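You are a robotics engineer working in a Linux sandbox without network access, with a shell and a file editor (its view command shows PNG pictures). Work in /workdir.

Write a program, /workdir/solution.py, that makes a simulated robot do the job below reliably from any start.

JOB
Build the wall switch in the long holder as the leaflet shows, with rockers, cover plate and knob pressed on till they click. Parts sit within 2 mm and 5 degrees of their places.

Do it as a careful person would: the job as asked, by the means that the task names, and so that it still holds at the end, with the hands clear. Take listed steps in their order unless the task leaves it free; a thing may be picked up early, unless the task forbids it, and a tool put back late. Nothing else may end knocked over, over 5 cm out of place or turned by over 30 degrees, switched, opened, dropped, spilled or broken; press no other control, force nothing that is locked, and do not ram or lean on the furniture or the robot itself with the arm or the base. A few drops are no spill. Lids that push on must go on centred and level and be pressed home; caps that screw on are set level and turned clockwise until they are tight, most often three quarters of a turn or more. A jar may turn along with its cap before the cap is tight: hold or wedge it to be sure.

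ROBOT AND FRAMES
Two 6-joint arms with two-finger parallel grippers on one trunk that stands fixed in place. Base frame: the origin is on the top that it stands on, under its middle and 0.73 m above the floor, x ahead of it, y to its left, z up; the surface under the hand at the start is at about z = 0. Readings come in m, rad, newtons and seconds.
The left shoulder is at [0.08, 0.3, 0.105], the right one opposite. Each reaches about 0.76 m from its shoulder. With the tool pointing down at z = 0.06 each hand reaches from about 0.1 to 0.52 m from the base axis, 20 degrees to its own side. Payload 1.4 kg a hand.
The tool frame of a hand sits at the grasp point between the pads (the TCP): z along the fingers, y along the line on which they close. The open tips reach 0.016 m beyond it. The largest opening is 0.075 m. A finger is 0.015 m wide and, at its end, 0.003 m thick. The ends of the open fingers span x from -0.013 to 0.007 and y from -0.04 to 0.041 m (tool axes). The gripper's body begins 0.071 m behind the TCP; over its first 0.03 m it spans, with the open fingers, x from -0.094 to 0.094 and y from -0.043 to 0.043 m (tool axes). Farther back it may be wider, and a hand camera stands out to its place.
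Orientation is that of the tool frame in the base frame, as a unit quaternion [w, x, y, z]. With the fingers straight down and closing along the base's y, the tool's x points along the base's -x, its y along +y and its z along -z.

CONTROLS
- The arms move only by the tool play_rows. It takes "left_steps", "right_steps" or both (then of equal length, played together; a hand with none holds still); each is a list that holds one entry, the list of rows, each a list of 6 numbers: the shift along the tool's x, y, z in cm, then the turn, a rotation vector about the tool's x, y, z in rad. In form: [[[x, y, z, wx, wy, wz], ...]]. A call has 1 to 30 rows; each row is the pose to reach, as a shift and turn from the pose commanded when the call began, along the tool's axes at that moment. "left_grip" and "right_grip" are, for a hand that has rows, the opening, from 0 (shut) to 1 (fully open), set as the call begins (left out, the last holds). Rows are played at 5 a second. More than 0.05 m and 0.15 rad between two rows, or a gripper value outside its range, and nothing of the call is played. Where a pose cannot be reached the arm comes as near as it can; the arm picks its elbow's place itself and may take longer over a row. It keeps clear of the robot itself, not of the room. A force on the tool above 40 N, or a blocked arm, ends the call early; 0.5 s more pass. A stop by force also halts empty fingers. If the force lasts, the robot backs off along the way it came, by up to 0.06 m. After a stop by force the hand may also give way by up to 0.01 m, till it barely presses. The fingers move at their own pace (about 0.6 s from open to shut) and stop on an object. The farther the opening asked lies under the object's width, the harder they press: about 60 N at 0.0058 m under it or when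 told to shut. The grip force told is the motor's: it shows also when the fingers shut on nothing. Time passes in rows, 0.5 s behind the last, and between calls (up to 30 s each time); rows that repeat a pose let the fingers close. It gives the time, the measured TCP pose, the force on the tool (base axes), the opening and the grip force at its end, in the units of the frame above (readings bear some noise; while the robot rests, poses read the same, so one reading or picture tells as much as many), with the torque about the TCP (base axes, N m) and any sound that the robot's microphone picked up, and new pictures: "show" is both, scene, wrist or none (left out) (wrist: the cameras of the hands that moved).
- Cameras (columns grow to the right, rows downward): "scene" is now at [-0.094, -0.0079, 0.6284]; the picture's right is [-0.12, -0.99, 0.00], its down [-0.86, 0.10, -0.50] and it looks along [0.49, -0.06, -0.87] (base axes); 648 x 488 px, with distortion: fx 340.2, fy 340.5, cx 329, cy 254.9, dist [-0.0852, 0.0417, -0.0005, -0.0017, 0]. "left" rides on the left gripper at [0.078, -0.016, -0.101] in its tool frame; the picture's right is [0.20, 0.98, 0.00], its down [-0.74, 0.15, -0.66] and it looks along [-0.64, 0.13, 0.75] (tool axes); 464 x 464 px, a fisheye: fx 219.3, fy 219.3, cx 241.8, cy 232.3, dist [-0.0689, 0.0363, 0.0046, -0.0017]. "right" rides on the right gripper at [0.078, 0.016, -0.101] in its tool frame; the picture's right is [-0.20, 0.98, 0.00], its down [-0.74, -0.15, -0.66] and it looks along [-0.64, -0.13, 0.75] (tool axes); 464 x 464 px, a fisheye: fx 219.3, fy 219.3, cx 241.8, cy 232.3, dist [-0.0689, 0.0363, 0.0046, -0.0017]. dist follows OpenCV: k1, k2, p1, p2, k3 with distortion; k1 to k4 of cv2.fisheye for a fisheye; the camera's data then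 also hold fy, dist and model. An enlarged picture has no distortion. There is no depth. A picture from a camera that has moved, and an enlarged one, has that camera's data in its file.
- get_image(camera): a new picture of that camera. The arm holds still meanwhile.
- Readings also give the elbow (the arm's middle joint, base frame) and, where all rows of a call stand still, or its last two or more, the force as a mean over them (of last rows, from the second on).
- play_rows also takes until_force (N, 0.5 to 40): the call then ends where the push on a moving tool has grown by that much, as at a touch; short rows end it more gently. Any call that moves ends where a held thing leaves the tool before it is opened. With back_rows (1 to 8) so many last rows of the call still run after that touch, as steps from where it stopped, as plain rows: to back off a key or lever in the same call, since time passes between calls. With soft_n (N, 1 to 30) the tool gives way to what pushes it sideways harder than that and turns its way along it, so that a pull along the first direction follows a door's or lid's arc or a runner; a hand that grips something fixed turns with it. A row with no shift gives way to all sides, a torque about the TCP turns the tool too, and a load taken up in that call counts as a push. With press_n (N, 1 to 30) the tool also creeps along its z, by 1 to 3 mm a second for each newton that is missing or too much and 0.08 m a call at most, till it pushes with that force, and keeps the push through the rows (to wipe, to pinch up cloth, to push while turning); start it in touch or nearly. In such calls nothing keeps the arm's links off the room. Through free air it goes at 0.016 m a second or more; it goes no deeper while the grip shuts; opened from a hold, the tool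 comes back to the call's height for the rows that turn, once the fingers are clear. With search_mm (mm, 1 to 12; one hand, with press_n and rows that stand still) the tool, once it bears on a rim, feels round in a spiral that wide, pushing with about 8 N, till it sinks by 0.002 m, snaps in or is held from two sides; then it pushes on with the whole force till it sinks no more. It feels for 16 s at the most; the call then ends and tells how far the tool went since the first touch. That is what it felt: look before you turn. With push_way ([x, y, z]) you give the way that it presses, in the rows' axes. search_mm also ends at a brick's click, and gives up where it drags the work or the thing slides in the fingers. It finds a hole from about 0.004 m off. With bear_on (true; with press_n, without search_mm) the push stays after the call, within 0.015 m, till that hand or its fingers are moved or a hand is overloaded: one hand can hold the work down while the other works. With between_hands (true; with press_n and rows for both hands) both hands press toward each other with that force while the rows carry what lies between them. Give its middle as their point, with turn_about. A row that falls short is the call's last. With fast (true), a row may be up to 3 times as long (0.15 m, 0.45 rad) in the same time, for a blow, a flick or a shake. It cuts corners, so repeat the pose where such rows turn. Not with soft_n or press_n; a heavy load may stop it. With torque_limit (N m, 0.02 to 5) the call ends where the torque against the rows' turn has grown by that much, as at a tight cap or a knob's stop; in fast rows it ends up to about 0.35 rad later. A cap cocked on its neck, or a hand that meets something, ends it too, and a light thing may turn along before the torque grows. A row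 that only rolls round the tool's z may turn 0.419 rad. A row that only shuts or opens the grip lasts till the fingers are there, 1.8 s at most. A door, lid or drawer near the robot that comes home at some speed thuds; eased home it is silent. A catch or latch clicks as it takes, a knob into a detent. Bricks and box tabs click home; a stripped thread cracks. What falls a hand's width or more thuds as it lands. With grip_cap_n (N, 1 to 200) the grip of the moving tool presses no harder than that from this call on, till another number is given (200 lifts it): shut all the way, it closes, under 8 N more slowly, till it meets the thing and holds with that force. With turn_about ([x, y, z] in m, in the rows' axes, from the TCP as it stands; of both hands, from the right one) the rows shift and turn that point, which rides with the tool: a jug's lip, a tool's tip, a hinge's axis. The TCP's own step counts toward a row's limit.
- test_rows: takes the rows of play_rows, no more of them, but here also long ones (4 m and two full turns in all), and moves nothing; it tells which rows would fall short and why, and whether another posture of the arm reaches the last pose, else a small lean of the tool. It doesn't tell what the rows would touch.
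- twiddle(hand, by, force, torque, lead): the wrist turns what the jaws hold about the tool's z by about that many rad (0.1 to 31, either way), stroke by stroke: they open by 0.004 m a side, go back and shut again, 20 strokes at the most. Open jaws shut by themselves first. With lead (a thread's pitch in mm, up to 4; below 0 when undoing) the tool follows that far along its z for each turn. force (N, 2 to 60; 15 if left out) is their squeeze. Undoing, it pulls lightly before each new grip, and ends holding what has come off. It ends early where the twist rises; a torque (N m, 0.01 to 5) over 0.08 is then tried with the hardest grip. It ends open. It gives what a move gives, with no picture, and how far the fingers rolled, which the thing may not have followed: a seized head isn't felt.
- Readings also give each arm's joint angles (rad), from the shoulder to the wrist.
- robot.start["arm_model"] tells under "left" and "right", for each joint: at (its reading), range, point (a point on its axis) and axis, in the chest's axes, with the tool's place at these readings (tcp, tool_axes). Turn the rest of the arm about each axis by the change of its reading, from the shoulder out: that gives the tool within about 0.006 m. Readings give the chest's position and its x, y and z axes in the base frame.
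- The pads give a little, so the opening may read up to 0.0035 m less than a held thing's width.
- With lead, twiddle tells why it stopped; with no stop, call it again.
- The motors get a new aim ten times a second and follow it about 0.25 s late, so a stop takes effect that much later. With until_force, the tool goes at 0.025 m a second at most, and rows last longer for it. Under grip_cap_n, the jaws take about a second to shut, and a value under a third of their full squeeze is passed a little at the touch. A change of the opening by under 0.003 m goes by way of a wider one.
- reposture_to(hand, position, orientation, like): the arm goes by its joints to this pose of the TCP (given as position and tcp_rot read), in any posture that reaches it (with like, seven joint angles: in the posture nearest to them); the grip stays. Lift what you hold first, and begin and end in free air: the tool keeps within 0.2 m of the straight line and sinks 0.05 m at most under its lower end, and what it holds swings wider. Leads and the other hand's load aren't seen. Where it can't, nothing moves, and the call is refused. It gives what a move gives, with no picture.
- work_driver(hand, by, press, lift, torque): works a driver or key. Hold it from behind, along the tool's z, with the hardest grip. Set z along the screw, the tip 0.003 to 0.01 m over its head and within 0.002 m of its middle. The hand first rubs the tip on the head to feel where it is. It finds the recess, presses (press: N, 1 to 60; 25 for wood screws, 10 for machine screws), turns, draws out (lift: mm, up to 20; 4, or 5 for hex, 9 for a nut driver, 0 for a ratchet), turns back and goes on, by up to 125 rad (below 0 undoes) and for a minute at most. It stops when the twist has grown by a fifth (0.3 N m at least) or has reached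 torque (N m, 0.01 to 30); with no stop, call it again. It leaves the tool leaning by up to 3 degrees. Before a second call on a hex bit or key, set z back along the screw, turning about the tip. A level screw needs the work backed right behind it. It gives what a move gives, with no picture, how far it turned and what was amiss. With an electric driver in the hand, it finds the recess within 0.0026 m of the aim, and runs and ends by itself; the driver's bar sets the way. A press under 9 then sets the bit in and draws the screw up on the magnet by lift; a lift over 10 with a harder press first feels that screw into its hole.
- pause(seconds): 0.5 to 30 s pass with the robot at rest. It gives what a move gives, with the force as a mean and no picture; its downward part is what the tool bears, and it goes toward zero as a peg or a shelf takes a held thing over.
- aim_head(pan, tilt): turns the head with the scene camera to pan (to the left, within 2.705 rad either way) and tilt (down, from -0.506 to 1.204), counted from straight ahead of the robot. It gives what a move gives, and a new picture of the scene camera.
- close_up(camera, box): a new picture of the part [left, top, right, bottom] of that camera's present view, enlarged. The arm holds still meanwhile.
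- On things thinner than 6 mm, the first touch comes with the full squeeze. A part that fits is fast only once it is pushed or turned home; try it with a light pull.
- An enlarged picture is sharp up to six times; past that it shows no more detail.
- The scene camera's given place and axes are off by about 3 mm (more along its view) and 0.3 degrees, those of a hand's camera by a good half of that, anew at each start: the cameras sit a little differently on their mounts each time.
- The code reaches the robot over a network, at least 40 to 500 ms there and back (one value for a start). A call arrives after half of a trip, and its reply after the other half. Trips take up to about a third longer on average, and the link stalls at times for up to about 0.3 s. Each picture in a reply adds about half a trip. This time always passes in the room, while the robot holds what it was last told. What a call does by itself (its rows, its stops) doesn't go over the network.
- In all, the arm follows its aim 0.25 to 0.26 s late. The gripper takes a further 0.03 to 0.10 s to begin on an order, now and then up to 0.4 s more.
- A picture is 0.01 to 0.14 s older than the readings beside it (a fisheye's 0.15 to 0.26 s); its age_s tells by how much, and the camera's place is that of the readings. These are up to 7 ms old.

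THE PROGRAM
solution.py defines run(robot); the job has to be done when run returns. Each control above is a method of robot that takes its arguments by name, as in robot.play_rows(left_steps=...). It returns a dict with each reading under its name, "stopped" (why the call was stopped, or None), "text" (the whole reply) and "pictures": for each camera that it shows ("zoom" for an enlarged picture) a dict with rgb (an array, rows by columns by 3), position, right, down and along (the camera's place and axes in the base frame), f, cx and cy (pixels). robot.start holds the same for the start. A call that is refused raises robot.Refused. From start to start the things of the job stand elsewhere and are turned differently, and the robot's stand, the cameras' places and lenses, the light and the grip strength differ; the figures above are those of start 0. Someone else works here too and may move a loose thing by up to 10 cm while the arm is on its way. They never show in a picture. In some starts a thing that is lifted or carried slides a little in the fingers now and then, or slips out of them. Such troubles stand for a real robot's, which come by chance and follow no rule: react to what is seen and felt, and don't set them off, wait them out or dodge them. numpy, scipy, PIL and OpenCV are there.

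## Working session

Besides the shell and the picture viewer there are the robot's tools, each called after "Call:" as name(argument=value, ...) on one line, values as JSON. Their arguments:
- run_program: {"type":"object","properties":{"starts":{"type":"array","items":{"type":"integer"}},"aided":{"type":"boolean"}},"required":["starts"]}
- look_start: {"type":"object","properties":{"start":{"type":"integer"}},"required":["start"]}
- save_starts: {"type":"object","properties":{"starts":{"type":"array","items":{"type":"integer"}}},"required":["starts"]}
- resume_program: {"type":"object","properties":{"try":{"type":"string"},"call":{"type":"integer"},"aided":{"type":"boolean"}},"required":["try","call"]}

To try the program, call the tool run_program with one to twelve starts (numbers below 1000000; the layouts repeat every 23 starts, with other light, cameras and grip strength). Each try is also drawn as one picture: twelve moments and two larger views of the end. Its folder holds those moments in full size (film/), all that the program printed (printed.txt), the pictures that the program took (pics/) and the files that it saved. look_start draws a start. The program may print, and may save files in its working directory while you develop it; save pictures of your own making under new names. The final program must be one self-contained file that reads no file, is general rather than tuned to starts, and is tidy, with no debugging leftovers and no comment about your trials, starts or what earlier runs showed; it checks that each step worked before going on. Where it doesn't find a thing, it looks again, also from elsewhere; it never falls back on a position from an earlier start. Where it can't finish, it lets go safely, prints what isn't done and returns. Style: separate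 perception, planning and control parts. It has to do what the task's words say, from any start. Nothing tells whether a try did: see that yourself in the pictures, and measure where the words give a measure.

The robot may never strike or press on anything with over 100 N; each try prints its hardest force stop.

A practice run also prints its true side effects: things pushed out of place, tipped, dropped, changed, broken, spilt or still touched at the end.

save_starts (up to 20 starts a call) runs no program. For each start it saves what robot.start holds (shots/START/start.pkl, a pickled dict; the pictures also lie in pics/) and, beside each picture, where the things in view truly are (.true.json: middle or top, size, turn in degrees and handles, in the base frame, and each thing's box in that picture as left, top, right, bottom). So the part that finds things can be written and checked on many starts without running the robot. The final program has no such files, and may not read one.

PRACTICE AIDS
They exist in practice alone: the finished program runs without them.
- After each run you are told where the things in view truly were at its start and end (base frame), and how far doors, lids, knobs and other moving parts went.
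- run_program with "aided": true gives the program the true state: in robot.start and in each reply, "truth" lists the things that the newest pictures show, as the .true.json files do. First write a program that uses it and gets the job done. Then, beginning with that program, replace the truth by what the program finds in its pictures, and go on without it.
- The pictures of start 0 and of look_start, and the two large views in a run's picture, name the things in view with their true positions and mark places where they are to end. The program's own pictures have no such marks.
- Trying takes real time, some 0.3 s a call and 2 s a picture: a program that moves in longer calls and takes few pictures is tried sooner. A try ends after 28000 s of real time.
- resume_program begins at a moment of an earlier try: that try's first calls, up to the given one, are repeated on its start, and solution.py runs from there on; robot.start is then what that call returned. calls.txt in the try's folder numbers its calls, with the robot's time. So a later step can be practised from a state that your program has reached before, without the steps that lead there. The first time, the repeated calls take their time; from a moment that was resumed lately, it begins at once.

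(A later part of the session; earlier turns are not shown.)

```bash
cd /workdir && cat src/60_arm.py src/65_scout.py
```

```text
# ======================================================================================
# Control
# ======================================================================================

class Rig:
    """The robot's latest readings, the clicks that it has heard, and its cameras."""

    def __init__(self, robot):
        self.robot = robot
        self.readings = robot.start
        self.lenses = {name: View(picture) for name, picture in robot.start["pictures"].items()}
        self.clicks = 0

    def act(self, control, **arguments):
        try:
            self.readings = getattr(self.robot, control)(**arguments)
        except self.robot.Refused as refusal:
            raise Setback(f"{control} was refused: {refusal}") from refusal
        self.clicks += bool(re.search(r"heard:.*(snap|click)", self.readings["text"]))
        return self.readings

    def aim_head(self, point):
        """Turns the scene camera toward a point."""
        x, y, z = point - self.lenses["scene"].pose[:3, 3]
        reply = self.act("aim_head", pan=float(np.clip(np.arctan2(y, x), -1.5, 1.5)),
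                         tilt=float(min(np.arctan2(-z, np.hypot(x, y)), 1.2)))
        self.lenses["scene"] = View(reply["pictures"]["scene"])

    def close_up(self, camera, points):
        """An enlarged picture round points given in the camera's axes."""
        lens = self.lenses[camera]
        pixels = np.clip(lens.pixels(points), 0, (lens.width, lens.height))
        low, high = np.floor(pixels.min(axis=0)), np.ceil(pixels.max(axis=0))
        if (high - low).min() < 16:
            raise Setback(f"the {camera} camera does not look that way")
        return View(self.robot.close_up(camera=camera, box=[int(n) for n in (*low, *high)])["pictures"]["zoom"])


class Arm:
    """One arm, moved in true poses: its readings corrected by what its camera has seen."""

    def __init__(self, rig, side):
        self.rig, self.side = rig, side
        start = rig.robot.start
        chest = rigid(np.array(start["chest axes"]).T, start["chest position"])
        self.linkage = Linkage(start["arm_model"][side], chest)
        self.error = ReadingError(self.linkage, self.angles)
        self.mount = inverse(self.read_pose) @ rig.lenses[side].pose
        self.command = self.read_pose    # what the motors will read once they have followed their aim
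        self.command_known = False
        self.calibrated = False
        self.fingers_support = 0.7       # how clearly the fingers were seen when the mount was measured
        self.held = None                 # the kind of part in the fingers
        self.hold = None                 # its pose in the tool's axes

    def reading(self, name):
        return self.rig.readings[f"{self.side}_{name}"]

    @property
    def angles(self):
        return np.array(self.reading("joint angles"))[Linkage.JOINTS]

    @property
    def opening(self):
        return self.reading("grip_width")

    @property
    def read_pose(self):
        w, x, y, z = self.reading("tcp_rot")
        return rigid(Rotation.from_quat([x, y, z, w]).as_matrix(), self.reading("position"))

    @property
    def tool(self):
        return nudged(self.read_pose, self.error.offset(self.angles))

    @property
    def camera(self):
        return self.tool @ self.mount

    @property
    def stretches(self):
        """The ends of the arm's straight pieces, from the foot to the fingers."""
        tool, joints, _ = self.linkage.forward(self.angles)
        chain = [*joints[:4], *carry(tool, [(-0.044, 0, -0.06), self.mount[:3, 3], (0, 0, -0.03)])]
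        return list(zip(chain, chain[1:]))

    @property
    def load(self):
        """The corners of the held part in the tool's axes."""
        return carry(self.hold, self.held.corners) if self.held else ()

    def slack(self, tool):
        return self.linkage.slack(self.error.as_read(tool))

    def play(self, poses, opening=None, **options):
        """Plays one row for each of these read poses, in as few calls as the robot allows."""
        if opening is not None:
            options[f"{self.side}_grip"] = float(np.clip(opening / WIDEST, 0, 1))
        while poses:
            offsets = (offset_of(inverse(self.command) @ pose) for pose in poses[:30])
            rows = [(offset * (100, 100, 100, 1, 1, 1)).tolist()
                    for offset in itertools.takewhile(lambda offset: np.linalg.norm(offset[3:]) < 2.9, offsets)]
            reply = self.rig.act("play_rows", **{f"{self.side}_steps": [rows]}, **options)
            self.error.follow(self.angles)
            self.command, poses = poses[len(rows) - 1], poses[len(rows):]
            short = "out of reach" in reply["text"] and np.linalg.norm((self.command - self.read_pose)[:3, 3]) > 15 * MM
            if reply["stopped"] or short:
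                self.command, self.command_known = self.read_pose, False
                raise Setback(f"the {self.side} arm was stopped: {reply['stopped'] or 'out of reach'}")

    def run_up(self, goal):
        """A read pose above a read goal from which every joint comes in one way, so that friction acts alike."""
        above = raised(goal, 9 * MM)
        angles = self.linkage.angles_for(above)
        if angles is None:
            return goal
        rates = self.linkage.rates(angles)
        swing = 0.028
        foot_turn = -swing * (rates[:3, 4] @ rates[:3, 0]) / (rates[:3, 0] @ rates[:3, 0])
        return nudged(above, rates @ (foot_turn, 0, 0, 0, swing, 0.03))

    def move(self, *tools, fine=False, **options):
        """Moves through free air by way of true tool poses, and learns how far the arm trails its aim."""
        *stations, goal = [self.linkage.eased(self.error.as_read(tool)) for tool in tools]
        poses = [self.command]
        for station in stations + [self.run_up(goal) if fine else goal]:
            poses += steps_between(poses[-1], station, 40 * MM, 0.145)
        if fine:
            poses += poses[-1:] + steps_between(poses[-1], goal, 2 * MM, 0.145)
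        trust = 0.6 if self.command_known and np.linalg.norm((goal - self.command)[:3, 3]) < 35 * MM else 1.0
        self.play(poses[1:] + [goal], **options)
        self.command, self.command_known = nudged(goal, trust * offset_of(inverse(goal) @ self.read_pose)), fine

    def lift(self, height):
        self.command = self.command if self.command_known else self.read_pose
        self.move(*steps_between(self.tool, raised(self.tool, height), 12 * MM, 1.0))

    def press(self, force, seconds, **options):
        """Creeps straight down till the hand pushes with a force."""
        down = self.tool[:3, :3].T @ -UP
        self.command_known = False
        self.play([self.command] * int(5 * seconds), press_n=force, push_way=down.tolist(), **options)
        self.command = self.read_pose
        self.error.loosen()

    def grip(self, opening):
        self.play([self.command], opening)

    def screens(self, margin=1.0 * MM):
        """What of the hand stands in its camera's way."""
        return [(solid.moved(inverse(self.mount)), margin) for solid in hand_solids(self.opening)]

    def close_up(self, point, radius):
        """An enlarged picture of a ball round a true point."""
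        middle = carry(inverse(self.camera), point)
        view = self.rig.close_up(self.side, middle + radius * np.vstack([np.eye(3)[:2], -np.eye(3)[:2]]))
        view.pose = self.camera
        return view

    def find_fingers(self):
        """Measures where the camera sits relative to the fingertips."""
        view = self.close_up(carry(self.tool, (0, 0, 5 * MM)), 50 * MM)
        sureness = sureness_of(3 * MM, 3 * MM, 0.15 * DEG, 0.15 * DEG)
        fit = seek_shape(view, fingers_shape(self.opening), inverse(self.mount), sureness, 6 * MM)
        if fit.support > self.fingers_support:
            self.mount, self.fingers_support = inverse(fit.pose), fit.support

    def sight(self, view, shape, pose, spread, screens=(), least=0.7):
        """Finds a resting thing in a picture and corrects the hand's pose by it.

        Returns the thing's pose, moved by its share of the mismatch, or None if it is not there.
        """
        tool_in_thing = inverse(pose) @ self.tool
        before = self.error.spread_at(tool_in_thing) + spread
        expected = inverse(self.camera) @ pose
        shift, yaw = np.sqrt(np.trace(before[:3, :3])), np.sqrt(before[5, 5])
        variants = [(0, 0, z, 0, 0, turn) for z in ((0, -4 * MM, 4 * MM) if before[2, 2] > (3 * MM) ** 2 else (0,))
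                    for turn in ((0, -3.5 * DEG, 3.5 * DEG) if yaw > 1.5 * DEG else (0,))]
        fit = seek_shape(view, shape, expected, np.linalg.inv(before), 2 * MM + 2.5 * shift,
                         [*self.screens(), *screens], variants)
        if fit.support < least:
            return None
        surprise = offset_of(inverse(expected) @ fit.pose)
        self.error.correct(tool_in_thing, surprise, before, np.linalg.inv(np.linalg.inv(before) + fit.information))
        view.pose = self.camera
        return nudged(pose, spread @ np.linalg.solve(before, surprise))

    def holds(self):
        """Whether the fingers still stand as wide as the part that they took."""
        return self.held is not None and abs(self.opening + MM - width_of(self.held, inverse(self.hold))) < 3.5 * MM

    def find_hold(self, view, hiding=()):
        """Measures how the held part sits in the fingers; it may have slid or swung between them."""
        squared = between_pads(self.hold)
        expected = inverse(self.mount) @ squared
        pivot = inverse(squared) @ rigid(shift=(0, 0, TIP - 4 * MM))
        to_part = transfer(pivot)
        firm, loose = (np.linalg.inv(to_part @ np.diag(np.square(spreads)) @ to_part.T) for spreads in (
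            (0.2 * MM, 0.3 * MM, 0.3 * MM, 0.5 * DEG, 0.7 * DEG, 0.5 * DEG),
            (1.2 * MM, 0.4 * MM, 2.5 * MM, 0.8 * DEG, 6 * DEG, 0.6 * DEG)))
        screens = self.screens(0.3 * MM) + [(solid.moved(inverse(self.camera)), 0.0) for solid in hiding]
        slop = 0.3 * MM
        best = fit_shape(view, self.held.shape, expected, firm, None, screens, (2.5, 2, 1.5, 1, 1, 1), slop)
        for swings, reach, lead in (((0,), 4 * MM, 0.04), (range(-20, 21, 4), 8 * MM, 0.1),
                                    (range(-46, 47, 4), 12 * MM, 0.15)):
            variants = [offset_of(pivot @ rigid((0, swing * DEG, 0)) @ inverse(pivot)) for swing in swings]
            fit = seek_shape(view, self.held.shape, expected, loose, reach, screens, variants, slop=slop)
            best = fit if fit.support > best.support + lead else best
            if best.support > 0.8:
                break
        if best.support < 0.62:
            raise Setback(f"the {self.held.name} cannot be made out in the fingers")
        self.hold = self.mount @ best.pose

    def lower_hold(self, drop):
        """Takes in that the held part is so much lower than it looked, and so farther along the line of sight."""
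        ray = (self.hold - self.mount)[:3, 3]
        self.hold = rigid(shift=-ray * drop / (self.tool[2, :3] @ ray)) @ self.hold
class Scout:
    """Points the cameras at the bench to find the holder, the leaflet and the loose parts."""

    TILE = 0.23

    def __init__(self, rig, arms):
        self.rig, self.arms = rig, arms

    def scene_view(self, middle, half, height=20 * MM):
        """An enlarged scene picture of a square on the bench; the head turns if it has to."""
        corners = box_corners((-half, -half, 0), (half, half, height)) + (*middle[:2], 0)
        lens = self.rig.lenses["scene"]
        inner = 0.3 * corners + 0.7 * corners.mean(axis=0)
        if not lens.shows(lens.pixels(carry(inverse(lens.pose), inner))).all():
            self.rig.aim_head(corners.mean(axis=0))
        return self.rig.close_up("scene", carry(inverse(self.rig.lenses["scene"].pose), corners))

    def screens(self, view):
        return [(limb(*ends, 0.04).moved(inverse(view.pose)), 0.0) for arm in self.arms for ends in arm.stretches]

    def find_large(self, overview, kind):
        """The best sighting of a large thing: guessed from an overview and confirmed close up."""
        found = []
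        for guess in find_parts(overview, [kind], (0.25, 0), 0.6, least=0.4)[:4]:
            middle, half = guess.pose[:2, 3], kind.radius + 20 * MM
            view = self.scene_view(middle, half)
            found += find_parts(view, [kind], middle, half, self.screens(view))
            if any(part.support > 0.8 for part in found):
                break
        return max(found, key=lambda part: part.support, default=None)

    def find_holder(self):
        """The holder's pose, with its label toward the robot."""
        for aside in (0, 0.25, -0.25):
            self.rig.aim_head(np.array([0.26, aside, 0]))
            holder = self.find_large(self.rig.lenses["scene"], HOLDER)
            if holder:
                return holder.pose @ flat(yaw=np.pi * (holder.pose[0, 1] < 0))
        raise Setback("the holder was not found")

    def find_leaflet(self, holder):
        """The pose of the leaflet, which stands somewhere behind the holder."""
        behind = holder @ flat(0.02, 0.18)
        middle = carry(behind, (0, 0.07, 0.1))
        sureness = sureness_of(0.1, 1 * MM, 0.2 * DEG, 0.3)
        variants = [(0, y, 0, 0, 0, yaw * DEG) for y in (-0.04, 0, 0.04) for yaw in np.arange(-12, 12.1, 1.5)]
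        for half in (0.28, 0.36):
            view = self.scene_view(middle, half, 0.22)
            screens = self.screens(view)
            rough = seek_shape(view, LEAFLET, inverse(view.pose) @ behind, sureness, 0.12, screens, variants, tries=8)
            columns = [seek_shape(view, LEAFLET, rough.pose @ flat(0.134 * column), sureness, 0.015, screens)
                       for column in (-1, 0, 1)]
            fit = max(columns, key=lambda fit: fit.support * fit.share)
            if fit.support > 0.5:
                return grounded(view, fit.pose)
            self.rig.aim_head(middle)
        raise Setback("the leaflet was not found")

    def scan_from_head(self, bench):
        """Lists the loose parts that the scene camera shows."""
        kinds = list(dict.fromkeys(seat.kind for seat in bench.empty))
        self.rig.aim_head(carry(bench.holder, (0, -0.06, 0)))
        overview = self.rig.lenses["scene"]
        found = [part for kind in kinds if kind.large and (part := self.find_large(overview, kind))]
        for step in itertools.product(np.arange(-2, 3), np.arange(-2.5, 3)):
            middle = carry(bench.holder, (0, -0.03, 0))[:2] + self.TILE * np.array(step)
            if bench.covers(middle, 0.3 * self.TILE):
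                half = self.TILE / 2 + 25 * MM
                found += find_parts(self.scene_view(middle, half), [k for k in kinds if not k.large], middle, half)
        bench.note(found)

    @staticmethod
    def scan_from_hand(bench, arm, kinds, steps=((0, 0),)):
        """Looks for parts in squares round the spot under a hand's camera, till one more is found."""
        known = len(bench.loose)
        for ahead, aside in steps:
            middle = carry(arm.tool, (0.05 + 0.1 * ahead, 0.11 * aside, 0)) * (1, 1, 0)
            view = arm.close_up(middle, 0.14)
            bench.note(find_parts(view, kinds, middle, 0.15, arm.screens()))
            if len(bench.loose) > known:
                return
```

```bash
cd /workdir && cat src/70_fitter.py
```

```text
class Builder:
    """Carries out the leaflet's steps and checks each of them."""

    ATTEMPTS = 14
    AROUND = ((0, 0), (0, 1), (0, -1), (-1, 1), (-1, -1), (1, 0))
    FIXED = spread_of(0.01 * MM, 0.01 * MM, 0.01 * DEG, 0.01 * DEG)

    def __init__(self, robot):
        self.rig = Rig(robot)
        self.arms = [Arm(self.rig, side) for side in HANDS]
        self.scout = Scout(self.rig, self.arms)
        self.bench = self.planner = None
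        self.resting = set()

    # Finding things ---------------------------------------------------------------------

    def survey(self):
        for arm in self.arms:
            arm.move(Planner.drawn_in(arm, raised(arm.tool, max(0.0, 0.15 - arm.tool[2, 3])), 0.26))
            arm.find_fingers()
        holder = self.scout.find_holder()
        self.bench = Bench(holder, self.scout.find_leaflet(holder))
        self.planner = Planner(self.bench, self.arms)
        self.search()

    def search(self):
        """Looks for the loose parts: from the head, and from the hands for those that it misses."""
        for arm in self.arms:
            self.rest(arm)
        self.scout.scan_from_head(self.bench)
        for bearings, arm in itertools.product(((70, 30), (-10, -50, -90)), self.arms):
            for lookout in self.planner.lookouts(arm, bearings, 0.27) if self.bench.missing else ():
                if self.bench.missing and self.bench.covers(lookout[:3, 3], 0.08):
                    self.wake(arm)
                    self.travel(arm, lookout, opening=WIDEST)
                    self.scout.scan_from_hand(self.bench, arm, self.bench.missing, self.AROUND)

    def look_around(self, arm, kind):
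        """Looks for a part near where the hand is."""
        self.travel(arm, self.planner.aloft(arm, raised(arm.tool, max(0.0, 0.12 - arm.tool[2, 3]))), opening=WIDEST)
        self.scout.scan_from_hand(self.bench, arm, [kind], self.AROUND)

    def locate(self, arm, part):
        """Finds a loose part under the hand again."""
        doubt = np.sqrt(np.trace(arm.error.spread_at(inverse(part.pose) @ arm.tool)[:2, :2]))
        view = arm.close_up(carry(part.pose, part.kind.size * UP / 2), part.kind.radius + 16 * MM + 2 * doubt)
        pose = arm.sight(view, part.kind.shape, part.pose, spread_of(2.5 * MM, 0.2 * MM, 0.05 * DEG, 2 * DEG))
        if pose is None:
            self.bench.loose.remove(part)
            self.look_around(arm, part.kind)
            raise Setback(f"the {part.kind.name} is not where it was seen")
        part.pose = pose

    def sight_assembly(self, arm, view, origin, hiding=()):
        """Corrects a hand's pose by the holder and the parts in it."""
        group = Group((seat.kind.shape, inverse(origin) @ seat.pose, 1.0) for seat in self.bench.filled)
        screens = [(solid.moved(inverse(arm.camera)), 0.7 * MM) for solid in hiding]
        if arm.sight(view, group, origin, self.FIXED, screens, least=0.55) is None:
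            raise Setback("the holder cannot be made out from the hand")

    def refine(self, arm, view, seat, hiding=()):
        """Measures where in its play a fitted part sits."""
        others = [solid for other in self.bench.filled[self.bench.filled.index(seat) + 1:]
                  for solid in other.kind.solids(other.pose)]
        screens = arm.screens() + [(solid.moved(inverse(view.pose)), 0.4 * MM) for solid in [*hiding, *others]]
        sureness = sureness_of(0.4 * MM, 0.01 * MM, 0.01 * DEG, 0.4 * MM / seat.kind.radius)
        to_camera = inverse(view.pose)
        fit = fit_shape(view, seat.kind.shape, to_camera @ seat.place, sureness, to_camera @ seat.pose, screens,
                        blurs=(2, 1.5, 1, 1))
        if fit.support > 0.6 and fit.share > 0.35:
            shift = view.pose @ fit.pose @ inverse(seat.pose)
            for other in self.bench.filled:
                if seat in other.stack:
                    other.pose = shift @ other.pose

    def watch(self, leg, seat, refine=False):
        """How far the held part is from its place, as six numbers in the seat's axes."""
        arm = leg.arm
        self.check_hold(arm)
        view = arm.close_up((arm.tool @ arm.hold)[:3, 3], max(52 * MM, seat.kind.radius + 20 * MM))
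        arm.find_hold(view, self.bench.assembly)
        self.sight_assembly(arm, view, seat.place, seat.kind.solids(arm.tool @ arm.hold))
        for lower in seat.base.stack[1:] if refine else ():
            self.refine(arm, view, lower, seat.kind.solids(arm.tool @ arm.hold))
        return offset_of(inverse(seat.place) @ arm.tool @ arm.hold @ inverse(leg.turn))

    # Moving -----------------------------------------------------------------------------

    def travel(self, arm, goal, **options):
        self.resting.discard(arm)
        arm.move(*self.planner.route(arm, goal, arm.load)[0], **options)

    def rest(self, arm):
        if arm not in self.resting:
            self.travel(arm, self.planner.rest_pose(arm))
            self.resting.add(arm)

    def wake(self, arm):
        """Clears the other arm away; the first time, measures this arm's error on the holder."""
        for other in self.arms:
            if other is not arm:
                self.rest(other)
        if not arm.calibrated:
            self.travel(arm, self.planner.facing(arm, self.bench.holder[:3, 3]), opening=WIDEST)
            arm.calibrated = True
            if arm.fingers_support < 0.88:
                arm.find_fingers()
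            self.sight_assembly(arm, arm.close_up(self.bench.holder[:3, 3], 0.13), self.bench.holder)

    # Handling ---------------------------------------------------------------------------

    @staticmethod
    def check_hold(arm):
        if not arm.holds():
            raise Setback(f"the {arm.held.name} is not in the fingers")

    def fetch(self, leg):
        """Picks a loose part up."""
        arm, part = leg.arm, leg.part
        self.wake(arm)
        hover = part.kind.size[2] - part.kind.tips_mm * MM + 20 * MM
        try:
            self.travel(arm, raised(part.pose @ leg.grasp, hover), opening=leg.opening, fine=True)
            self.locate(arm, part)
            self.grab(leg)
        except Setback:
            part.failed_grasps.append((arm.side, leg.grasp))
            raise
        self.bench.loose.remove(part)
        arm.lift(24 * MM)
        self.check_hold(arm)

    def grab(self, leg):
        """Lowers the open fingers round a part and shuts them."""
        arm, part = leg.arm, leg.part
        for patience in (1, 1, 1.3, 1.7, 2.2):
            arm.move(part.pose @ leg.grasp, fine=True)
            self.locate(arm, part)
            miss = offset_of(inverse(part.pose) @ arm.tool @ inverse(leg.grasp))
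            if (np.abs(miss) < patience * np.array([2 * MM, 2 * MM, 1 * MM, 1.5 * DEG, 3 * DEG, 2.5 * DEG])).all():
                break
        else:
            raise Setback(f"the fingers did not get round the {part.kind.name}")
        arm.grip(0)
        arm.held, arm.hold = part.kind, between_pads(inverse(arm.tool) @ part.pose)

    def bring(self, arm, pose):
        """Carries the held part high over a pose, and sees how it sits in the fingers before it comes down."""
        self.travel(arm, self.planner.aloft(arm, pose @ inverse(arm.hold)))
        self.check_hold(arm)
        with suppress(Setback):
            arm.find_hold(arm.close_up((arm.tool @ arm.hold)[:3, 3], max(52 * MM, arm.held.radius + 25 * MM)))

    def over_seat(self, leg, seat, height, aside=(0, 0)):
        """The tool pose that has the held part at a height over its place."""
        grasp = leg.turn @ inverse(leg.arm.hold)
        slid = np.abs(offset_of(leg.grasp @ leg.arm.hold))
        if slid[2] > 4.5 * MM or slid[4] > 12 * DEG or leg.arm.slack(raised(seat.place @ grasp, height)) < 0:
            raise Setback(f"the {seat.kind.name} has shifted too far in the fingers")
        return seat.place @ flat(*aside, height) @ grasp

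    def line_up(self, leg, seat, aside):
        """Brings the held part to rest just above what guides it."""
        height = (seat.kind.entry_mm + 3) * MM
        turn = min(1.5 * DEG, 0.45 * MM / seat.kind.radius)
        for patience in (1, 1.2, 1.5, 1.8, 2.2, 2.6, 3.5):
            leg.arm.move(self.over_seat(leg, seat, height, aside), fine=True)
            miss = self.watch(leg, seat) - (*aside, height, 0, 0, 0)
            if (np.abs(miss) < patience * np.array([0.6 * MM, 0.6 * MM, 2 * MM, DEG, DEG, turn])).all():
                return
        raise Setback(f"the {seat.kind.name} could not be lined up")

    def push_home(self, leg, seat, clicks):
        """Lowers the lined-up part, and presses harder only once it is nearly home; whether it went in."""
        arm, kind = leg.arm, seat.kind
        for force, seconds, near in ((4, 1.6 + kind.entry_mm / 9, 1.8 * MM), (10, 1.6, 3 * MM), (20, 2, 3.4 * MM)):
            arm.press(force, seconds)
            if kind.clicks and self.rig.clicks > clicks:
                return True
            miss = self.watch(leg, seat)
            height = miss[2] + np.abs(miss[3:5]) @ kind.size[1::-1] / 2
            if not kind.clicks and height < near:
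                return True
            if height > min(kind.entry_mm - 1, 7) * MM:
                over_rim = miss[2] - kind.entry_mm * MM
                if not kind.clicks and not kind.large and 0.8 * MM < over_rim < 4 * MM:
                    arm.lower_hold(0.7 * over_rim)
                return False
        return kind.clicks and height < 0.8 * MM

    def insert(self, leg, seat):
        """Takes the held part to its seat and fits it."""
        arm, hover, clicks = leg.arm, (seat.kind.entry_mm + 22) * MM, self.rig.clicks
        self.bring(arm, raised(seat.place, hover) @ leg.turn)
        arm.move(self.over_seat(leg, seat, hover), fine=True)
        for aside in np.array([(0, 0), (0, 0), (-0.8, 0), (0.8, 0), (0, 0.7), (0, -0.7)]) * MM:
            self.watch(leg, seat, refine=True)
            self.line_up(leg, seat, aside)
            if self.push_home(leg, seat, clicks):
                return
            arm.lift(12 * MM + (raised(seat.place, seat.kind.entry_mm * MM) - arm.tool @ arm.hold)[2, 3])
        raise Setback(f"the {seat.kind.name} did not go in")

    @staticmethod
    def let_go(arm):
        arm.held = arm.hold = None
        arm.grip(min(WIDEST, arm.opening + 12 * MM))
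        arm.lift(30 * MM)

    def inspect(self, arm, seat):
        """How far from its place a hand's camera shows a seat's part, as six numbers; None if it shows none there."""
        view = arm.close_up(seat.place[:3, 3], max(60 * MM, seat.kind.radius + 20 * MM))
        self.sight_assembly(arm, view, seat.place, seat.kind.solids(seat.place))
        screens = arm.screens() + [(solid.moved(inverse(view.pose)), 0.0) for solid in self.bench.assembly]
        fit = seek_shape(view, seat.kind.shape, inverse(view.pose) @ seat.place,
                         sureness_of(0.5 * MM, 3 * MM, 3 * DEG, 1.5 * DEG), 6 * MM, screens, slop=0.3 * MM)
        return offset_of(inverse(seat.place) @ view.pose @ fit.pose) if fit.support > 0.6 else None

    def confirm(self, arm, seat):
        """Checks, with the hand clear, that a part sits in its place; one that has clicked in is held there."""
        for _ in range(2):
            with suppress(Setback):
                miss = self.inspect(arm, seat)
                if miss is not None and np.abs(miss[:3]).max() < 1.6 * MM and np.abs(miss[3:]).max() < 4 * DEG:
                    seat.pose = seat.place @ flat(*np.clip(miss[:2], -0.4 * MM, 0.4 * MM))
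                    return
            arm.lift(15 * MM)
        if not seat.kind.clicks:
            raise Setback(f"the {seat.kind.name} does not sit in its place")
        seat.pose = seat.place

    def set_down(self, arm, place):
        """Stands the held part on the bench."""
        kind = arm.held
        self.bring(arm, place)
        arm.move(raised(place, 20 * MM) @ inverse(arm.hold))
        arm.move(raised(place, 6 * MM) @ inverse(arm.hold))
        arm.press(4, 2.4)
        pose = arm.tool @ arm.hold
        self.bench.note([Sighting(kind, flat(*pose[:2, 3], 0, yaw_of(pose)), 1.0)])
        self.let_go(arm)

    def recover(self):
        """After a setback: stands a part that is still held on the bench, or looks for one that has slipped out."""
        for arm in self.arms:
            if arm.holds():
                arm.lift(20 * MM)
                self.set_down(arm, self.planner.parking_for(arm))
            elif kind := arm.held:
                self.let_go(arm)
                self.look_around(arm, kind)

    # The job ----------------------------------------------------------------------------

    def advance(self, seat):
        """Does the next errand toward filling a seat."""
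        leg = self.planner.next_leg(seat)
        if leg is None:
            self.search()
            leg = self.planner.next_leg(seat)
        if leg is None:
            raise Setback(f"no {seat.kind.name} was found within reach")
        self.fetch(leg)
        if leg.spot is not None:
            self.set_down(leg.arm, leg.spot)
        else:
            self.insert(leg, seat)
            self.let_go(leg.arm)
            self.confirm(leg.arm, seat)

    def fill(self, seat):
        for _ in range(self.ATTEMPTS):
            try:
                self.recover()
                self.advance(seat)
            except Setback as setback:
                print(f"{seat.kind.name}: {setback}")
            if seat.pose is not None:
                return
        raise Setback(f"the {seat.kind.name} could not be fitted")

    def build(self):
        self.survey()
        for seat in self.bench.empty:
            self.fill(seat)

    def finish(self):
        """Leaves the hands empty and clear of the work."""
        for _ in range(3):
            with suppress(Setback):
                self.recover()
        for arm in self.arms if self.planner else ():
            with suppress(Setback):
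                if arm.holds():
                    arm.press(3, 5)
                    self.let_go(arm)
                self.rest(arm)


def run(robot):
    builder = Builder(robot)
    try:
        builder.build()
    except Setback as setback:
        print(f"Stopped: {setback}.")
    finally:
        builder.finish()
    left = builder.bench.empty if builder.bench else leaflet_steps(None)[1:]
    print("Not fitted: " + ", ".join(seat.kind.name for seat in left) if left else "The wall switch is built.")
```

```bash
cd /workdir && cat dev/hooks.py dev/build.py dev/lg.sh dev/cl.sh dev/ed.py; cat dev/plan_all.py; cat dev/pa.sh; cat dev/p_probe.py; cat dev/fitbody.py
```

```text
# debugging hooks, exec'd at the end of the program's namespace
import pickle, time, os, functools, traceback
np.set_printoptions(precision=2, suppress=True, linewidth=220)
STD=('clock','left_','right_','chest','head','left joints','right joints')
G={}
def o6(T):
    o=offset_of(T) if np.ndim(T)==2 else T; return np.r_[o[:3]*1000,o[3:]/DEG]
def log(*a): print(G['S'].n,G['S'].last['clock'],*a,file=G['log'],flush=True)
class Spy:
    def __init__(s,robot):
        s._r=robot; s.start=robot.start; s.Refused=robot.Refused; s.n=0; s.last=robot.start; s.truth={}; s.rec=open('rec.pkl','wb'); os.makedirs('dbg',exist_ok=True); s.f=open('calls.log','w')
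    def __getattr__(s,name):
        if name.startswith('__'): raise AttributeError(name)
        def call(**kw):
            try: r=getattr(s._r,name)(**kw)
            finally: s.n+=1
            if 'left_position' in r: s.last=r
            if r.get('truth'): s.truth=r['truth']
            extra=[l for l in r['text'].split('\n') if not l.startswith(STD)] if name not in('close_up','get_image') else []
            a={k:(f"{len(v[0])}x{np.round(v[0][-1],2).tolist()}" if k.endswith('steps') else np.round(v,2).tolist() if not isinstance(v,str) else v) for k,v in kw.items()}
            h='left' if 'left_steps' in kw else 'right' if 'right_steps' in kw else None
            print(s.n,s.last['clock'],name,a,(r[h+'_position'],r[h+'_wrist_force'],r[h+'_grip_width'],r[h+'_joint angles']) if h and name=='play_rows' else '',extra,file=s.f,flush=True)
            if (extra or r.get('stopped')) and name=='play_rows': log('   #',r.get('stopped') or '',' | '.join(extra)[:200])
            return r
        return call
def draw(view,shape,pose,screens,img):
    t=trace(view,shape,pose,screens)
    if len(t.index):
        for p,b in zip(t.pixels,match_edges(view,t,1.0)[1]): cv2.circle(img,(int(round(p[0]*8)),int(round(p[1]*8))),6,(0,255,0) if b>0.5 else (255,0,255),-1,cv2.LINE_AA,3)
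    return img
def dump(view): cv2.imwrite(f"dbg/{G['S'].n:03d}.jpg",cv2.putText(view.dbg.copy(),str(G['S'].n),(3,14),0,.5,(255,255,0))[...,::-1],[1,80])
def canvas(view):
    if not hasattr(view,'dbg'): view.dbg=view.rgb.copy()
    return view.dbg
NAMES={id(k.shape):k.name for k in (HOLDER,FRAME,BODY,DIMMER,SLIDER,RED_ROCKER,COVER,KNOB)}; NAMES[id(LEAFLET)]='leaflet'
_seek=seek_shape
def seek_shape(view,shape,exp,sure,reach,screens=(),*a,**k):
    f=_seek(view,shape,exp,sure,reach,screens,*a,**k); G.setdefault('sup',[]).append(round(f.support,2)); G['fit']=f; G['view']=view
    draw(view,shape,f.pose,screens,canvas(view)); dump(view)
    what=[(NAMES[id(m[0])],m[1]) for m in shape.members] if isinstance(shape,Group) else NAMES.get(id(shape),'fingers')
    pickle.dump(dict(n=G['S'].n,tag=G.get('tag'),what=what,exp=exp,sure=sure,reach=reach,screens=[(s.planes.astype('f4'),m) for s,m in screens],a=a,pose=f.pose,info=f.information,support=f.support,cam=view.pose,
        read={k:v for k,v in G['S'].last.items() if k.startswith(('left_','right_'))}),G['S'].rec); G['S'].rec.flush()
    return f
_find=find_parts
def find_parts(view,kinds,*a,**k):
    r=_find(view,kinds,*a,**k); canvas(view)
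    for p in r: draw(view,p.kind.shape,inverse(view.pose)@p.pose,(),view.dbg)
    dump(view); log('   find',[brief(p) for p in r][:6]); return r
def brief(p): return f"{p.kind.name.split()[-1] if 'rocker' not in p.kind.name else p.kind.name[:3]} {p.pose[0,3]*1000:.0f},{p.pose[1,3]*1000:.0f} {p.support:.2f}"
def sups(): return G.pop('sup',[])
def hook(cls,name,after=None,before=None):
    if not hasattr(cls,name): return
    f=getattr(cls,name)
    def g(s,*a,**k):
        if before: before(s,*a,**k)
        old=G.get('tag'); G['tag']=name
        try: r=f(s,*a,**k)
        except Setback as e:
            if not getattr(e,'told',0): log('!! SETBACK in',name,':',e,sups()); e.told=1
            raise
        finally: G['tag']=old
        if after: after(s,r,*a,**k)
        return r
    setattr(cls,name,g)
def legtext(l): return 'None' if l is None else f"{l.arm.side} {brief(l.part)} turn {yaw_of(l.grasp)/DEG:.0f} lean {np.arcsin(-l.grasp[2,0])/DEG:.0f} open {l.opening*1000:.0f} cost {l.cost:.1f}"+(f" RELAY {o6(l.spot)[[0,1,5]].round()}" if l.spot is not None else '')
class Pk(pickle.Pickler):
    def persistent_id(s,o):
        if isinstance(o,Spy): return 'spy'
        if isinstance(o,Kind): return 'K'+next(n for n,v in globals().items() if v is o)
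        if isinstance(o,type) and globals().get(o.__name__) is o and o.__module__==Spy.__module__: return 'K'+o.__name__
class Up(pickle.Unpickler):
    def persistent_load(s,i): return G['S'] if i=='spy' else globals()[i[1:]]
def save(b):
    os.makedirs('state',exist_ok=True)
    for v in b.rig.lenses.values(): v.__dict__.pop('dbg',None)
    keep={k:(v.rgb,v.tone) for k,v in b.rig.lenses.items()}
    for v in b.rig.lenses.values(): v.rgb=v.tone=None
    r=b.rig.readings; b.rig.readings=None
    try: Pk(open(f"state/{G['S'].n}.pkl",'wb')).dump(b)
    finally:
        b.rig.readings=r
        for k,v in b.rig.lenses.items(): v.rgb,v.tone=keep[k]
def truth_of(kind,near):
    T=[t for t in G['S'].truth if t['name']==kind.name]
    return min(((t['centre'],t['yaw'],t['tilt']) for t in T),key=lambda t:np.linalg.norm(t[0]-near[:3,3]),default='')
err=lambda a:o6(a.error.offset(a.angles)).round(1)
hook(Arm,'find_fingers',lambda s,r:log('fingers',s.side,r,s.mount[:3,3]*1000,sups()))
hook(Scout,'find_holder',lambda s,r:log('holder',o6(r)[[0,1,5]]))
hook(Scout,'find_leaflet',lambda s,r,h:log('leaflet',o6(inverse(h)@r)[[0,1,5]],sups()))
hook(Scout,'scan_from_head',lambda s,r,b,*a:log('HEAD SCAN',len(b.loose),[brief(p) for p in b.loose],'missing',[k.name for k in b.missing]))
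hook(Builder,'search',lambda s,r,*a:log('SEARCHED',len(s.bench.loose),'missing',[k.name for k in s.bench.missing]))
hook(Builder,'fill',before=lambda s,seat:(log('==',s.bench.seats.index(seat),seat.kind.name),save(s)))
hook(Builder,'recover',before=lambda s:save(s))
hook(Planner,'next_leg',lambda s,r,seat:log('LEG',legtext(r),'%.1fs'%(time.process_time()-G['t'])),lambda *a:G.update(t=time.process_time()))
hook(Planner,'rest_pose',lambda s,r,a:log('rest',a.side,r[:3,3]))
hook(Builder,'wake',lambda s,r,a:G.get('sup') and log('wake',a.side,'err',err(a),sups()))
hook(Builder,'locate',lambda s,r,a,p,*_:log('  locate',sups(),'miss',o6(inverse(p.pose)@a.tool@inverse(G['leg'].grasp)).round(1),'moved',o6(inverse(G['p0'])@p.pose)[[0,1,5]].round(1),'jump',o6(inverse(G['t0'])@a.tool).round(1)),lambda s,a,p,*_:G.update(t0=a.tool,p0=p.pose))
hook(Builder,'fetch',lambda s,r,l:log('  got',round(l.arm.opening*1000,1),'hold',o6(l.grasp@l.arm.hold).round(1),'err',err(l.arm)),lambda s,l:G.update(leg=l))
hook(Builder,'watch',lambda s,r,l,seat,**k:log('  watch',G['tag'],sups(),'miss',o6(r).round(1),'hold',o6(l.grasp@l.arm.hold).round(1),'jump',o6(inverse(G['t0'])@l.arm.tool).round(1),'Fz',l.arm.reading('wrist_force')[2]),lambda s,l,seat,**k:G.update(t0=l.arm.tool))
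hook(Builder,'push_home',lambda s,r,l,seat,*_:log('  PUSH',seat.kind.name,r))
hook(Builder,'inspect',lambda s,r,a,seat:log('  CONFIRM' if r is not None else '  UNSEEN',seat.kind.name,sups(),o6(r).round(1) if r is not None else '',truth_of(seat.kind,seat.place)))
hook(Builder,'confirm')
hook(Builder,'bring',lambda s,r,a,p:log('  bring',sups(),'hold',o6(G['leg'].grasp@a.hold).round(1) if 'leg' in G else ''))
for _n in ('line_up','insert','set_down','advance','survey','finish','grab','look_around'): hook(Builder,_n)
hook(Builder,'set_down',lambda s,r,*a:log('  set down',sups()))
_route=Planner.route
def _travel(s,arm,goal,_t=Builder.travel,**k):
    room=_route(s.planner,arm,goal,arm.load)[1]
    if room<0.008: log('   tight route %.0f'%(room*1000))
    return _t(s,arm,goal,**k)
Builder.travel=_travel
_run=run
def run(robot):
    G['S']=S=Spy(robot); G['log']=open('log.txt','w'); t=time.time()
    if 'state' in OPT:
        S.n=int(os.path.basename(OPT['state'])[:-4]); old=Up(open(OPT['state'],'rb')).load(); old.rig.readings=S.start
        Builder.__init__=lambda s,r:s.__dict__.update(old.__dict__); Builder.survey=lambda s:None
    if 'patch' in OPT: exec(open(OPT['patch']).read(),globals())
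    try: _run(S)
    except BaseException: log('CRASH',traceback.format_exc()); raise
    log('END real %.0f cpu %.0f'%(time.time()-t,time.process_time()))
"""python build.py [final|debug] -> solution.py"""
import glob,sys
parts=[open(f).read().strip('\n') for f in sorted(glob.glob('/workdir/src/*.py'))]
text='\n\n\n'.join(parts)+'\n'
mode=sys.argv[1] if len(sys.argv)>1 else 'debug'
if mode!='final':
    text+=f'\n\nimport sys; sys.path.insert(0,"/workdir/dev")\nexec(compile(open("/workdir/dev/hooks.py").read(),"hooks.py","exec"))\nOPT={dict(a.split("=",1) for a in sys.argv[2:])!r}\n'
open('/workdir/solution.py','w').write(text); print(mode,text.count('\n'),'lines')
# lg.sh run from to
awk -v a=$2 -v b=$3 '$1>=a && $1<=b' /workdir/runs/$1/log.txt | cut -d' ' -f1,3- | sed -E 's/ +/ /g; s/\[ /[/g; s/ \]/]/g; s/\.( |\])/\1/g; s/-0( |\])/0\1/g; s/([ [-])0\./\1./g' | cut -c1-${4:-200}
awk -v a=$2 -v b=$3 '$1>=a && $1<=b && $3=="play_rows"' /workdir/runs/$1/calls.log | sed -E "s/play_rows //; s/_steps'//; s/, /,/g; s/hand out of reach,approached as far as the arm can//; s/'//g" | cut -c1-${4:-250}
import glob
def sub(old,new,count=1):
    """replace text in whichever src file has it"""
    hits=[f for f in sorted(glob.glob('/workdir/src/*.py')) if old in open(f).read()]
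    assert len(hits)==1,(len(hits),old[:70])
    t=open(hits[0]).read(); assert t.count(old)==count,(t.count(old),old[:70]); open(hits[0],'w').write(t.replace(old,new))
def between(start,end,new):
    """replace from start up to (not including) end"""
    hits=[f for f in sorted(glob.glob('/workdir/src/*.py')) if start in open(f).read()]
    assert len(hits)==1,(len(hits),start)
    t=open(hits[0]).read(); assert t.count(start)==1,start; i=t.index(start); j=t.index(end,i+1) if end else len(t)
    open(hits[0],'w').write(t[:i]+new+t[j:])
import sys; sys.path.insert(0,'/workdir/dev')
exec(open('/workdir/dev/lib.py').read())
L=pickle.load(open('/workdir/dev/layouts.pkl','rb'))
KINDS={k.name:k for k in (FRAME,BODY,DIMMER,SLIDER,RED_ROCKER,WHITE_ROCKER,COVER,KNOB)}
class R: pass
def setup(s):
    r=R(); r.start=pickle.load(open(f'/workdir/shots/{s}/start.pkl','rb'))
    b=Builder(r); l=L[s]
    b.bench=Bench(l['holder'],l['leaf']); b.planner=Planner(b.bench,b.arms)
    b.bench.loose=[Sighting(KINDS[n],p,1.0) for n,p in l['parts']]
    return b
def legtext(l): return 'NONE' if l is None else f"{l.arm.side[0]} {l.part.kind.name[-6:]}@{l.part.pose[0,3]*1000:.0f},{l.part.pose[1,3]*1000:.0f} t{yaw_of(l.grasp)/DEG:.0f} ln{np.arcsin(-l.grasp[2,0])/DEG:.0f} o{l.opening*1000:.0f} c{l.cost:.1f}"+(f" RELAY{o6(l.spot)[[0,1,5]].round()}" if l.spot is not None else '')
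if __name__=='__main__':
  for s in map(int,sys.argv[1:]) if len(sys.argv)>1 else range(23):
    b=setup(s); out=[]; t=time.time()
    for seat in b.bench.empty:
        for k in range(3):
            leg=b.planner.next_leg(seat)
            if leg is None or leg.cost>1.7: out.append(legtext(leg)+(' '+seat.kind.name if leg is None else ''))
            if leg is None: break
            if leg.spot is None: b.bench.loose.remove(leg.part); break
            leg.part.pose=leg.spot
        seat.pose=seat.place
    print(s,'%.0fs'%(time.time()-t),' | '.join(out),flush=True)
def put(b,arm,p):
    q=arm.linkage.angles_for(p); r=b.rig.readings=dict(b.rig.readings)
    r[arm.side+'_position']=p[:3,3]; r[arm.side+'_tcp_rot']=np.roll(Rotation.from_matrix(p[:3,:3]).as_quat(),1); r[arm.side+'_joint angles']=np.insert(q,2,0)
cd /workdir; (OMP_NUM_THREADS=1 python dev/plan_all.py $(seq 0 11) > /tmp/a.txt &  OMP_NUM_THREADS=1 python dev/plan_all.py $(seq 12 22) > /tmp/b.txt; wait); echo; cat /tmp/a.txt /tmp/b.txt
def _run(robot):
    b=Builder(robot); rng=np.random.default_rng(1); out=[]
    b.arms[0].move(Planner.high_pose(b.arms[0],0.9,0.3,0.15))
    arm=b.arms[1]; foot=arm.linkage.foot
    def probe(tag,via,goal):
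        poses=[via]+steps_between(via,goal,np.linalg.norm((via-goal)[:3,3])/27.5,9)
        rows=[(offset_of(inverse(arm.command)@p)*(100,100,100,1,1,1)).tolist() for p in poses]
        try: r=robot.test_rows(right_steps=[rows])
        except robot.Refused as e: print('refused',e); return
        out.append((tag,poses,r['text']))
        if len(out)<3: print(r['text'][:900],list(r))
    for opening in (0.04,0.07):
      for bearing in (-1.2,0.0,1.3):
        arm.move(*Planner.sweep(arm,arm.tool,Planner.high_pose(arm,bearing,0.24,0.1)),opening=opening,fine=True)
        for k in range(70):
            be=bearing+rng.uniform(-.4,.4); d=np.array([np.cos(be),np.sin(be),0])
            goal=downward(*(foot+0.06*d)[:2],rng.choice([0.02,0.03,rng.uniform(0.02,0.13)]),be+np.pi+rng.uniform(-1.8,1.8))@rigid((0,rng.choice([0,rng.uniform(-.45,.45)]),0))
            probe(('foot',opening),rigid(shift=0.17*d)@goal,goal)
    arm.move(*Planner.sweep(arm,arm.tool,Planner.high_pose(arm,1.1,0.3,0.1)),opening=0.05,fine=True)
    for k in range(160):
        a=rng.uniform(-1.3,0.7); d=np.array([np.cos(a),np.sin(a),0])
        goal=downward(0.0,0,rng.choice([0.02,0.03,rng.uniform(0.02,0.15)]),1.4+np.pi+rng.uniform(-1.8,1.8))@rigid((0,rng.choice([0,rng.uniform(-.45,.45)]),0))
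        probe(('pole',0.05),rigid(shift=0.17*d*(1,0.7,0))@goal,rigid(shift=0.02*d)@goal)
    pickle.dump((out,arm.mount),open('probe.pkl','wb'))
__name__='x'
exec(open('/workdir/dev/plan_all.py').read())
import re
out,mount=pickle.load(open('/workdir/runs/015_start0/probe.pkl','rb'))
b=setup(0); arm=b.arms[1]; K=arm.linkage
D={'foot':[],'pole':[]}
for tag,poses,text in out:
    m=re.search(r"\(row (\d+): ([^;]*); short by ([\d.]+) m and ([\d.]+)",text)
    if not m: continue
    k=int(m[1])
    if k<2: continue
    hit='meet' in m[2]
    p=poses[k-2].copy(); step=poses[k-1][:3,3]-p[:3,3]
    if hit: p[:3,3]+=step*np.clip(1-float(m[3])/np.linalg.norm(step),0,1)
    q=K.angles_for(p)
    if q is None: continue
    D[tag[0]].append((hit,tag[1],p,q,K.forward(q)[1]))
if len(sys.argv)>1:
  print(K.points[:4]*1000, K.rest)
  for k,v in D.items():
    print(k,len(v),sum(x[0] for x in v))
    rows=[]
    for hit,op,p,q,J in v:
        if not hit: continue
        c=Planner.clearance(arm,p,op,Obstacles(Planner.POLE))*1000
        o=p[:3,3]-(K.foot if k=='foot' else 0); be=np.arctan2(o[1],o[0])
        rows.append((np.hypot(*o[:2])*1000,p[2,3]*1000,wrapped(yaw_of(p)-be-np.pi)/DEG,np.arcsin(-p[2,0])/DEG,be/DEG,op*1000,c))
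    rows=np.array(rows); print(np.percentile(rows[:,-1],[0,5,25,50,75,95,100]))
    r=rows[(np.abs(rows[:,3])<1)&(rows[:,1]<31)]; print(r[np.argsort(r[:,2])][::6 if k=='foot' else 3].round().astype(int))
```

```bash
cd /workdir && grep -l "leant on" runs/*/calls.log runs/*/log.txt runs/*/calls.txt 2>/dev/null; grep -c "leant on" runs/016*/calls.log; grep -h "leant on" runs/*/calls.log | cut -c1-420 | head -20
```

```text
runs/016_start35/calls.log
runs/016_start39/calls.log
runs/016_start35/log.txt
runs/016_start39/log.txt
runs/016_start35/calls.log:3
runs/016_start36/calls.log:0
runs/016_start37/calls.log:0
runs/016_start38/calls.log:0
runs/016_start39/calls.log:16
runs/016_start40/calls.log:0
runs/016_start41/calls.log:0
runs/016_start42/calls.log:0
runs/016_start43/calls.log:0
runs/016_start44/calls.log:0
runs/016_start45/calls.log:0
runs/016_start51/calls.log:0
37 63.8 play_rows {'right_steps': '30x[10.93, 26.27, 1.11, 0.04, 0.16, -2.46]', 'right_grip': 0.93} ([0.0381, -0.126, 0.1538], [6.4, -0.3, -1.4], 0.0699, [1.852, -0.176, 0.0, 1.883, 1.522, 1.543, -0.812]) ["right hand out of reach, approached as far as the arm can: row 23 (row 23: the arm would meet the robot's body; short by 0.013 m and 0.087 rad)", 'the right forearm leant on something, up to 13 N']
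38 67.1 play_rows {'right_steps': '30x[-3.14, 9.05, 10.6, 0.33, -0.13, 2.27]', 'right_grip': 0.93} ([0.0381, -0.1262, 0.1539], [7.1, -0.8, 0.0], 0.0699, [1.852, -0.176, 0.0, 1.883, 1.524, 1.543, -0.812]) ["right hand out of reach, approached as far as the arm can: row 3 (row 3: the arm would meet the robot's body; short by 0.007 m and 0.105 rad)", 'the right forearm leant on something, up to 12 N']
39 76.1 play_rows {'right_steps': '30x[25.18, 6.11, 1.67, -0.05, -0.11, 2.2]'} ([0.2333, -0.2928, 0.1498], [-3.1, 0.3, -1.1], 0.0699, [0.124, -0.173, 0.0, 1.892, 1.471, 1.564, -0.361]) ['the right forearm leant on something, up to 13 N']
248 510.5 play_rows {'left_steps': '30x[5.35, -5.83, -2.79, -0.05, 0.02, 2.42]', 'left_grip': 0.75} ([0.0369, 0.1148, 0.1512], [1.8, 0.6, 0.2], 0.0558, [1.923, -0.208, 0.0, 1.916, 1.522, 1.573, -1.262]) ['the left forearm leant on something, up to 20 N']
249 514.1 play_rows {'left_steps': '14x[1.16, -4.05, 10.42, -0.0, 0.0, 0.09]', 'left_grip': 0.75} ([0.049, 0.1517, 0.0502], [-1.8, 0.7, 0.6], 0.0558, [1.948, -0.377, 0.0, 2.435, 1.145, 1.581, -1.33]) ['the left forearm leant on something, up to 8 N']
252 519.6 play_rows {'left_steps': '30x[-0.24, 1.23, -11.28, 0.03, -0.01, -1.97]', 'left_grip': 0.75} ([0.035, 0.119, 0.1526], [-1.9, 5.7, -1.4], 0.0558, [1.951, -0.201, 0.0, 1.911, 1.546, 1.585, -1.262]) ["left hand out of reach, approached as far as the arm can: row 7 (row 7: the arm would meet the robot's body; short by 0.003 m and 0.087 rad)", 'the left forearm leant on something, up to 12 N']
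253 522.9 play_rows {'left_steps': '22x[-0.6, 0.81, -0.03, -0.33, -0.03, -2.79]', 'left_grip': 0.75} ([0.0333, 0.1135, 0.1513], [-0.2, 4.5, -1.5], 0.0558, [1.953, -0.215, 0.0, 1.922, 1.508, 1.59, -1.244]) ["left hand out of reach, approached as far as the arm can: row 3 (row 3: the arm would meet the robot's body; short by 0.004 m and 0.122 rad)", 'the left forearm leant on something, up to 10 N']
254 523.9 play_rows {'left_steps': '14x[2.73, 3.51, 10.44, -0.02, -0.02, -0.27]', 'left_grip': 0.75} ([0.0333, 0.1136, 0.1513], [2.0, 4.4, -0.7], 0.0558, [1.953, -0.213, 0.0, 1.922, 1.51, 1.59, -1.244]) ["left hand out of reach, approached as far as the arm can: row 1 (row 1: the arm would meet the robot's body; short by 0.007 m and 0.14 rad)", 'the left forearm leant on something, up to 8 N']
255 526.7 play_rows {'left_steps': '17x[1.4, -3.07, 10.64, -0.02, -0.32, 0.08]', 'left_grip': 0.75} ([0.0333, 0.1136, 0.1514], [0.3, 3.4, -0.6], 0.0558, [1.953, -0.213, 0.0, 1.92, 1.51, 1.59, -1.244]) ["left hand out of reach, approached as far as the arm can: row 1 (row 1: the arm would meet the robot's body; short by 0.034 m and 0.0 rad)", 'the left forearm leant on something, up to 8 N']
256 530.0 play_rows {'left_steps': '30x[19.84, -18.1, 2.0, 0.11, -0.11, -2.34]'} ([0.0334, 0.1137, 0.1515], [1.1, 3.7, -0.6], 0.0558, [1.953, -0.213, 0.0, 1.92, 1.51, 1.59, -1.244]) ["left hand out of reach, approached as far as the arm can: row 1 (row 1: the arm would meet the robot's body; short by 0.036 m and 0.0 rad)", 'the left forearm leant on something, up to 8 N']
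257 533.1 play_rows {'left_steps': '30x[19.84, -18.09, 2.01, 0.11, -0.11, -2.34]'} ([0.0334, 0.1138, 0.1515], [1.5, 3.0, -0.5], 0.0558, [1.953, -0.213, 0.0, 1.92, 1.511, 1.59, -1.244]) ["left hand out of reach, approached as far as the arm can: row 1 (row 1: the arm would meet the robot's body; short by 0.037 m and 0.0 rad)", 'the left forearm leant on something, up to 8 N']
258 536.1 play_rows {'left_steps': '30x[19.84, -18.07, 2.01, 0.11, -0.11, -2.34]'} ([0.0334, 0.1138, 0.1516], [1.5, 3.7, -0.9], 0.0558, [1.953, -0.213, 0.0, 1.92, 1.511, 1.59, -1.243]) ["left hand out of reach, approached as far as the arm can: row 1 (row 1: the arm would meet the robot's body; short by 0.036 m and 0.0 rad)", 'the left forearm leant on something, up to 8 N']
259 539.2 play_rows {'left_steps': '30x[19.82, -18.07, 2.05, 0.11, -0.11, -2.34]'} ([0.0335, 0.1138, 0.1516], [1.7, 2.7, -0.1], 0.0558, [1.953, -0.213, 0.0, 1.92, 1.511, 1.592, -1.243]) ["left hand out of reach, approached as far as the arm can: row 1 (row 1: the arm would meet the robot's body; short by 0.035 m and 0.0 rad)", 'the left forearm leant on something, up to 9 N']
260 542.2 play_rows {'left_steps': '30x[19.81, -18.08, 2.04, 0.11, -0.11, -2.34]'} ([0.0335, 0.1139, 0.1516], [1.4, 3.6, -0.3], 0.0558, [1.953, -0.213, 0.0, 1.92, 1.511, 1.592, -1.243]) ["left hand out of reach, approached as far as the arm can: row 1 (row 1: the arm would meet the robot's body; short by 0.035 m and 0.0 rad)", 'the left forearm leant on something, up to 9 N']
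261 545.4 play_rows {'left_steps': '30x[19.81, -18.06, 2.04, 0.11, -0.11, -2.34]'} ([0.0335, 0.1139, 0.1516], [1.4, 3.1, -0.3], 0.0558, [1.953, -0.213, 0.0, 1.92, 1.511, 1.592, -1.243]) ["left hand out of reach, approached as far as the arm can: row 1 (row 1: the arm would meet the robot's body; short by 0.035 m and 0.0 rad)", 'the left forearm leant on something, up to 9 N']
262 548.4 play_rows {'left_steps': '30x[19.81, -18.07, 2.04, 0.11, -0.11, -2.34]'} ([0.0335, 0.1139, 0.1517], [1.4, 2.8, 0.6], 0.0558, [1.953, -0.213, 0.0, 1.92, 1.511, 1.592, -1.243]) ["left hand out of reach, approached as far as the arm can: row 1 (row 1: the arm would meet the robot's body; short by 0.035 m and 0.0 rad)", 'the left forearm leant on something, up to 9 N']
263 551.5 play_rows {'left_steps': '30x[19.81, -18.06, 2.05, 0.11, -0.11, -2.34]'} ([0.0335, 0.1139, 0.1517], [0.9, 2.2, 0.2], 0.0558, [1.953, -0.213, 0.0, 1.92, 1.511, 1.592, -1.243]) ["left hand out of reach, approached as far as the arm can: row 1 (row 1: the arm would meet the robot's body; short by 0.034 m and 0.0 rad)", 'the left forearm leant on something, up to 9 N']
264 554.7 play_rows {'left_steps': '30x[19.81, -18.06, 2.05, 0.11, -0.11, -2.34]'} ([0.0336, 0.1139, 0.1517], [1.3, 2.6, 0.3], 0.0558, [1.953, -0.213, 0.0, 1.92, 1.511, 1.592, -1.243]) ["left hand out of reach, approached as far as the arm can: row 1 (row 1: the arm would meet the robot's body; short by 0.036 m and 0.0 rad)", 'the left forearm leant on something, up to 9 N']
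265 556.1 play_rows {'left_steps': '30x[19.8, -18.07, 2.05, 0.11, -0.11, -2.34]'} ([0.0336, 0.1139, 0.1517], [0.0, 3.3, -0.2], 0.0558, [1.953, -0.213, 0.0, 1.92, 1.511, 1.592, -1.243]) ["left hand out of reach, approached as far as the arm can: row 1 (row 1: the arm would meet the robot's body; short by 0.035 m and 0.0 rad)", 'the left forearm leant on something, up to 8 N']
```

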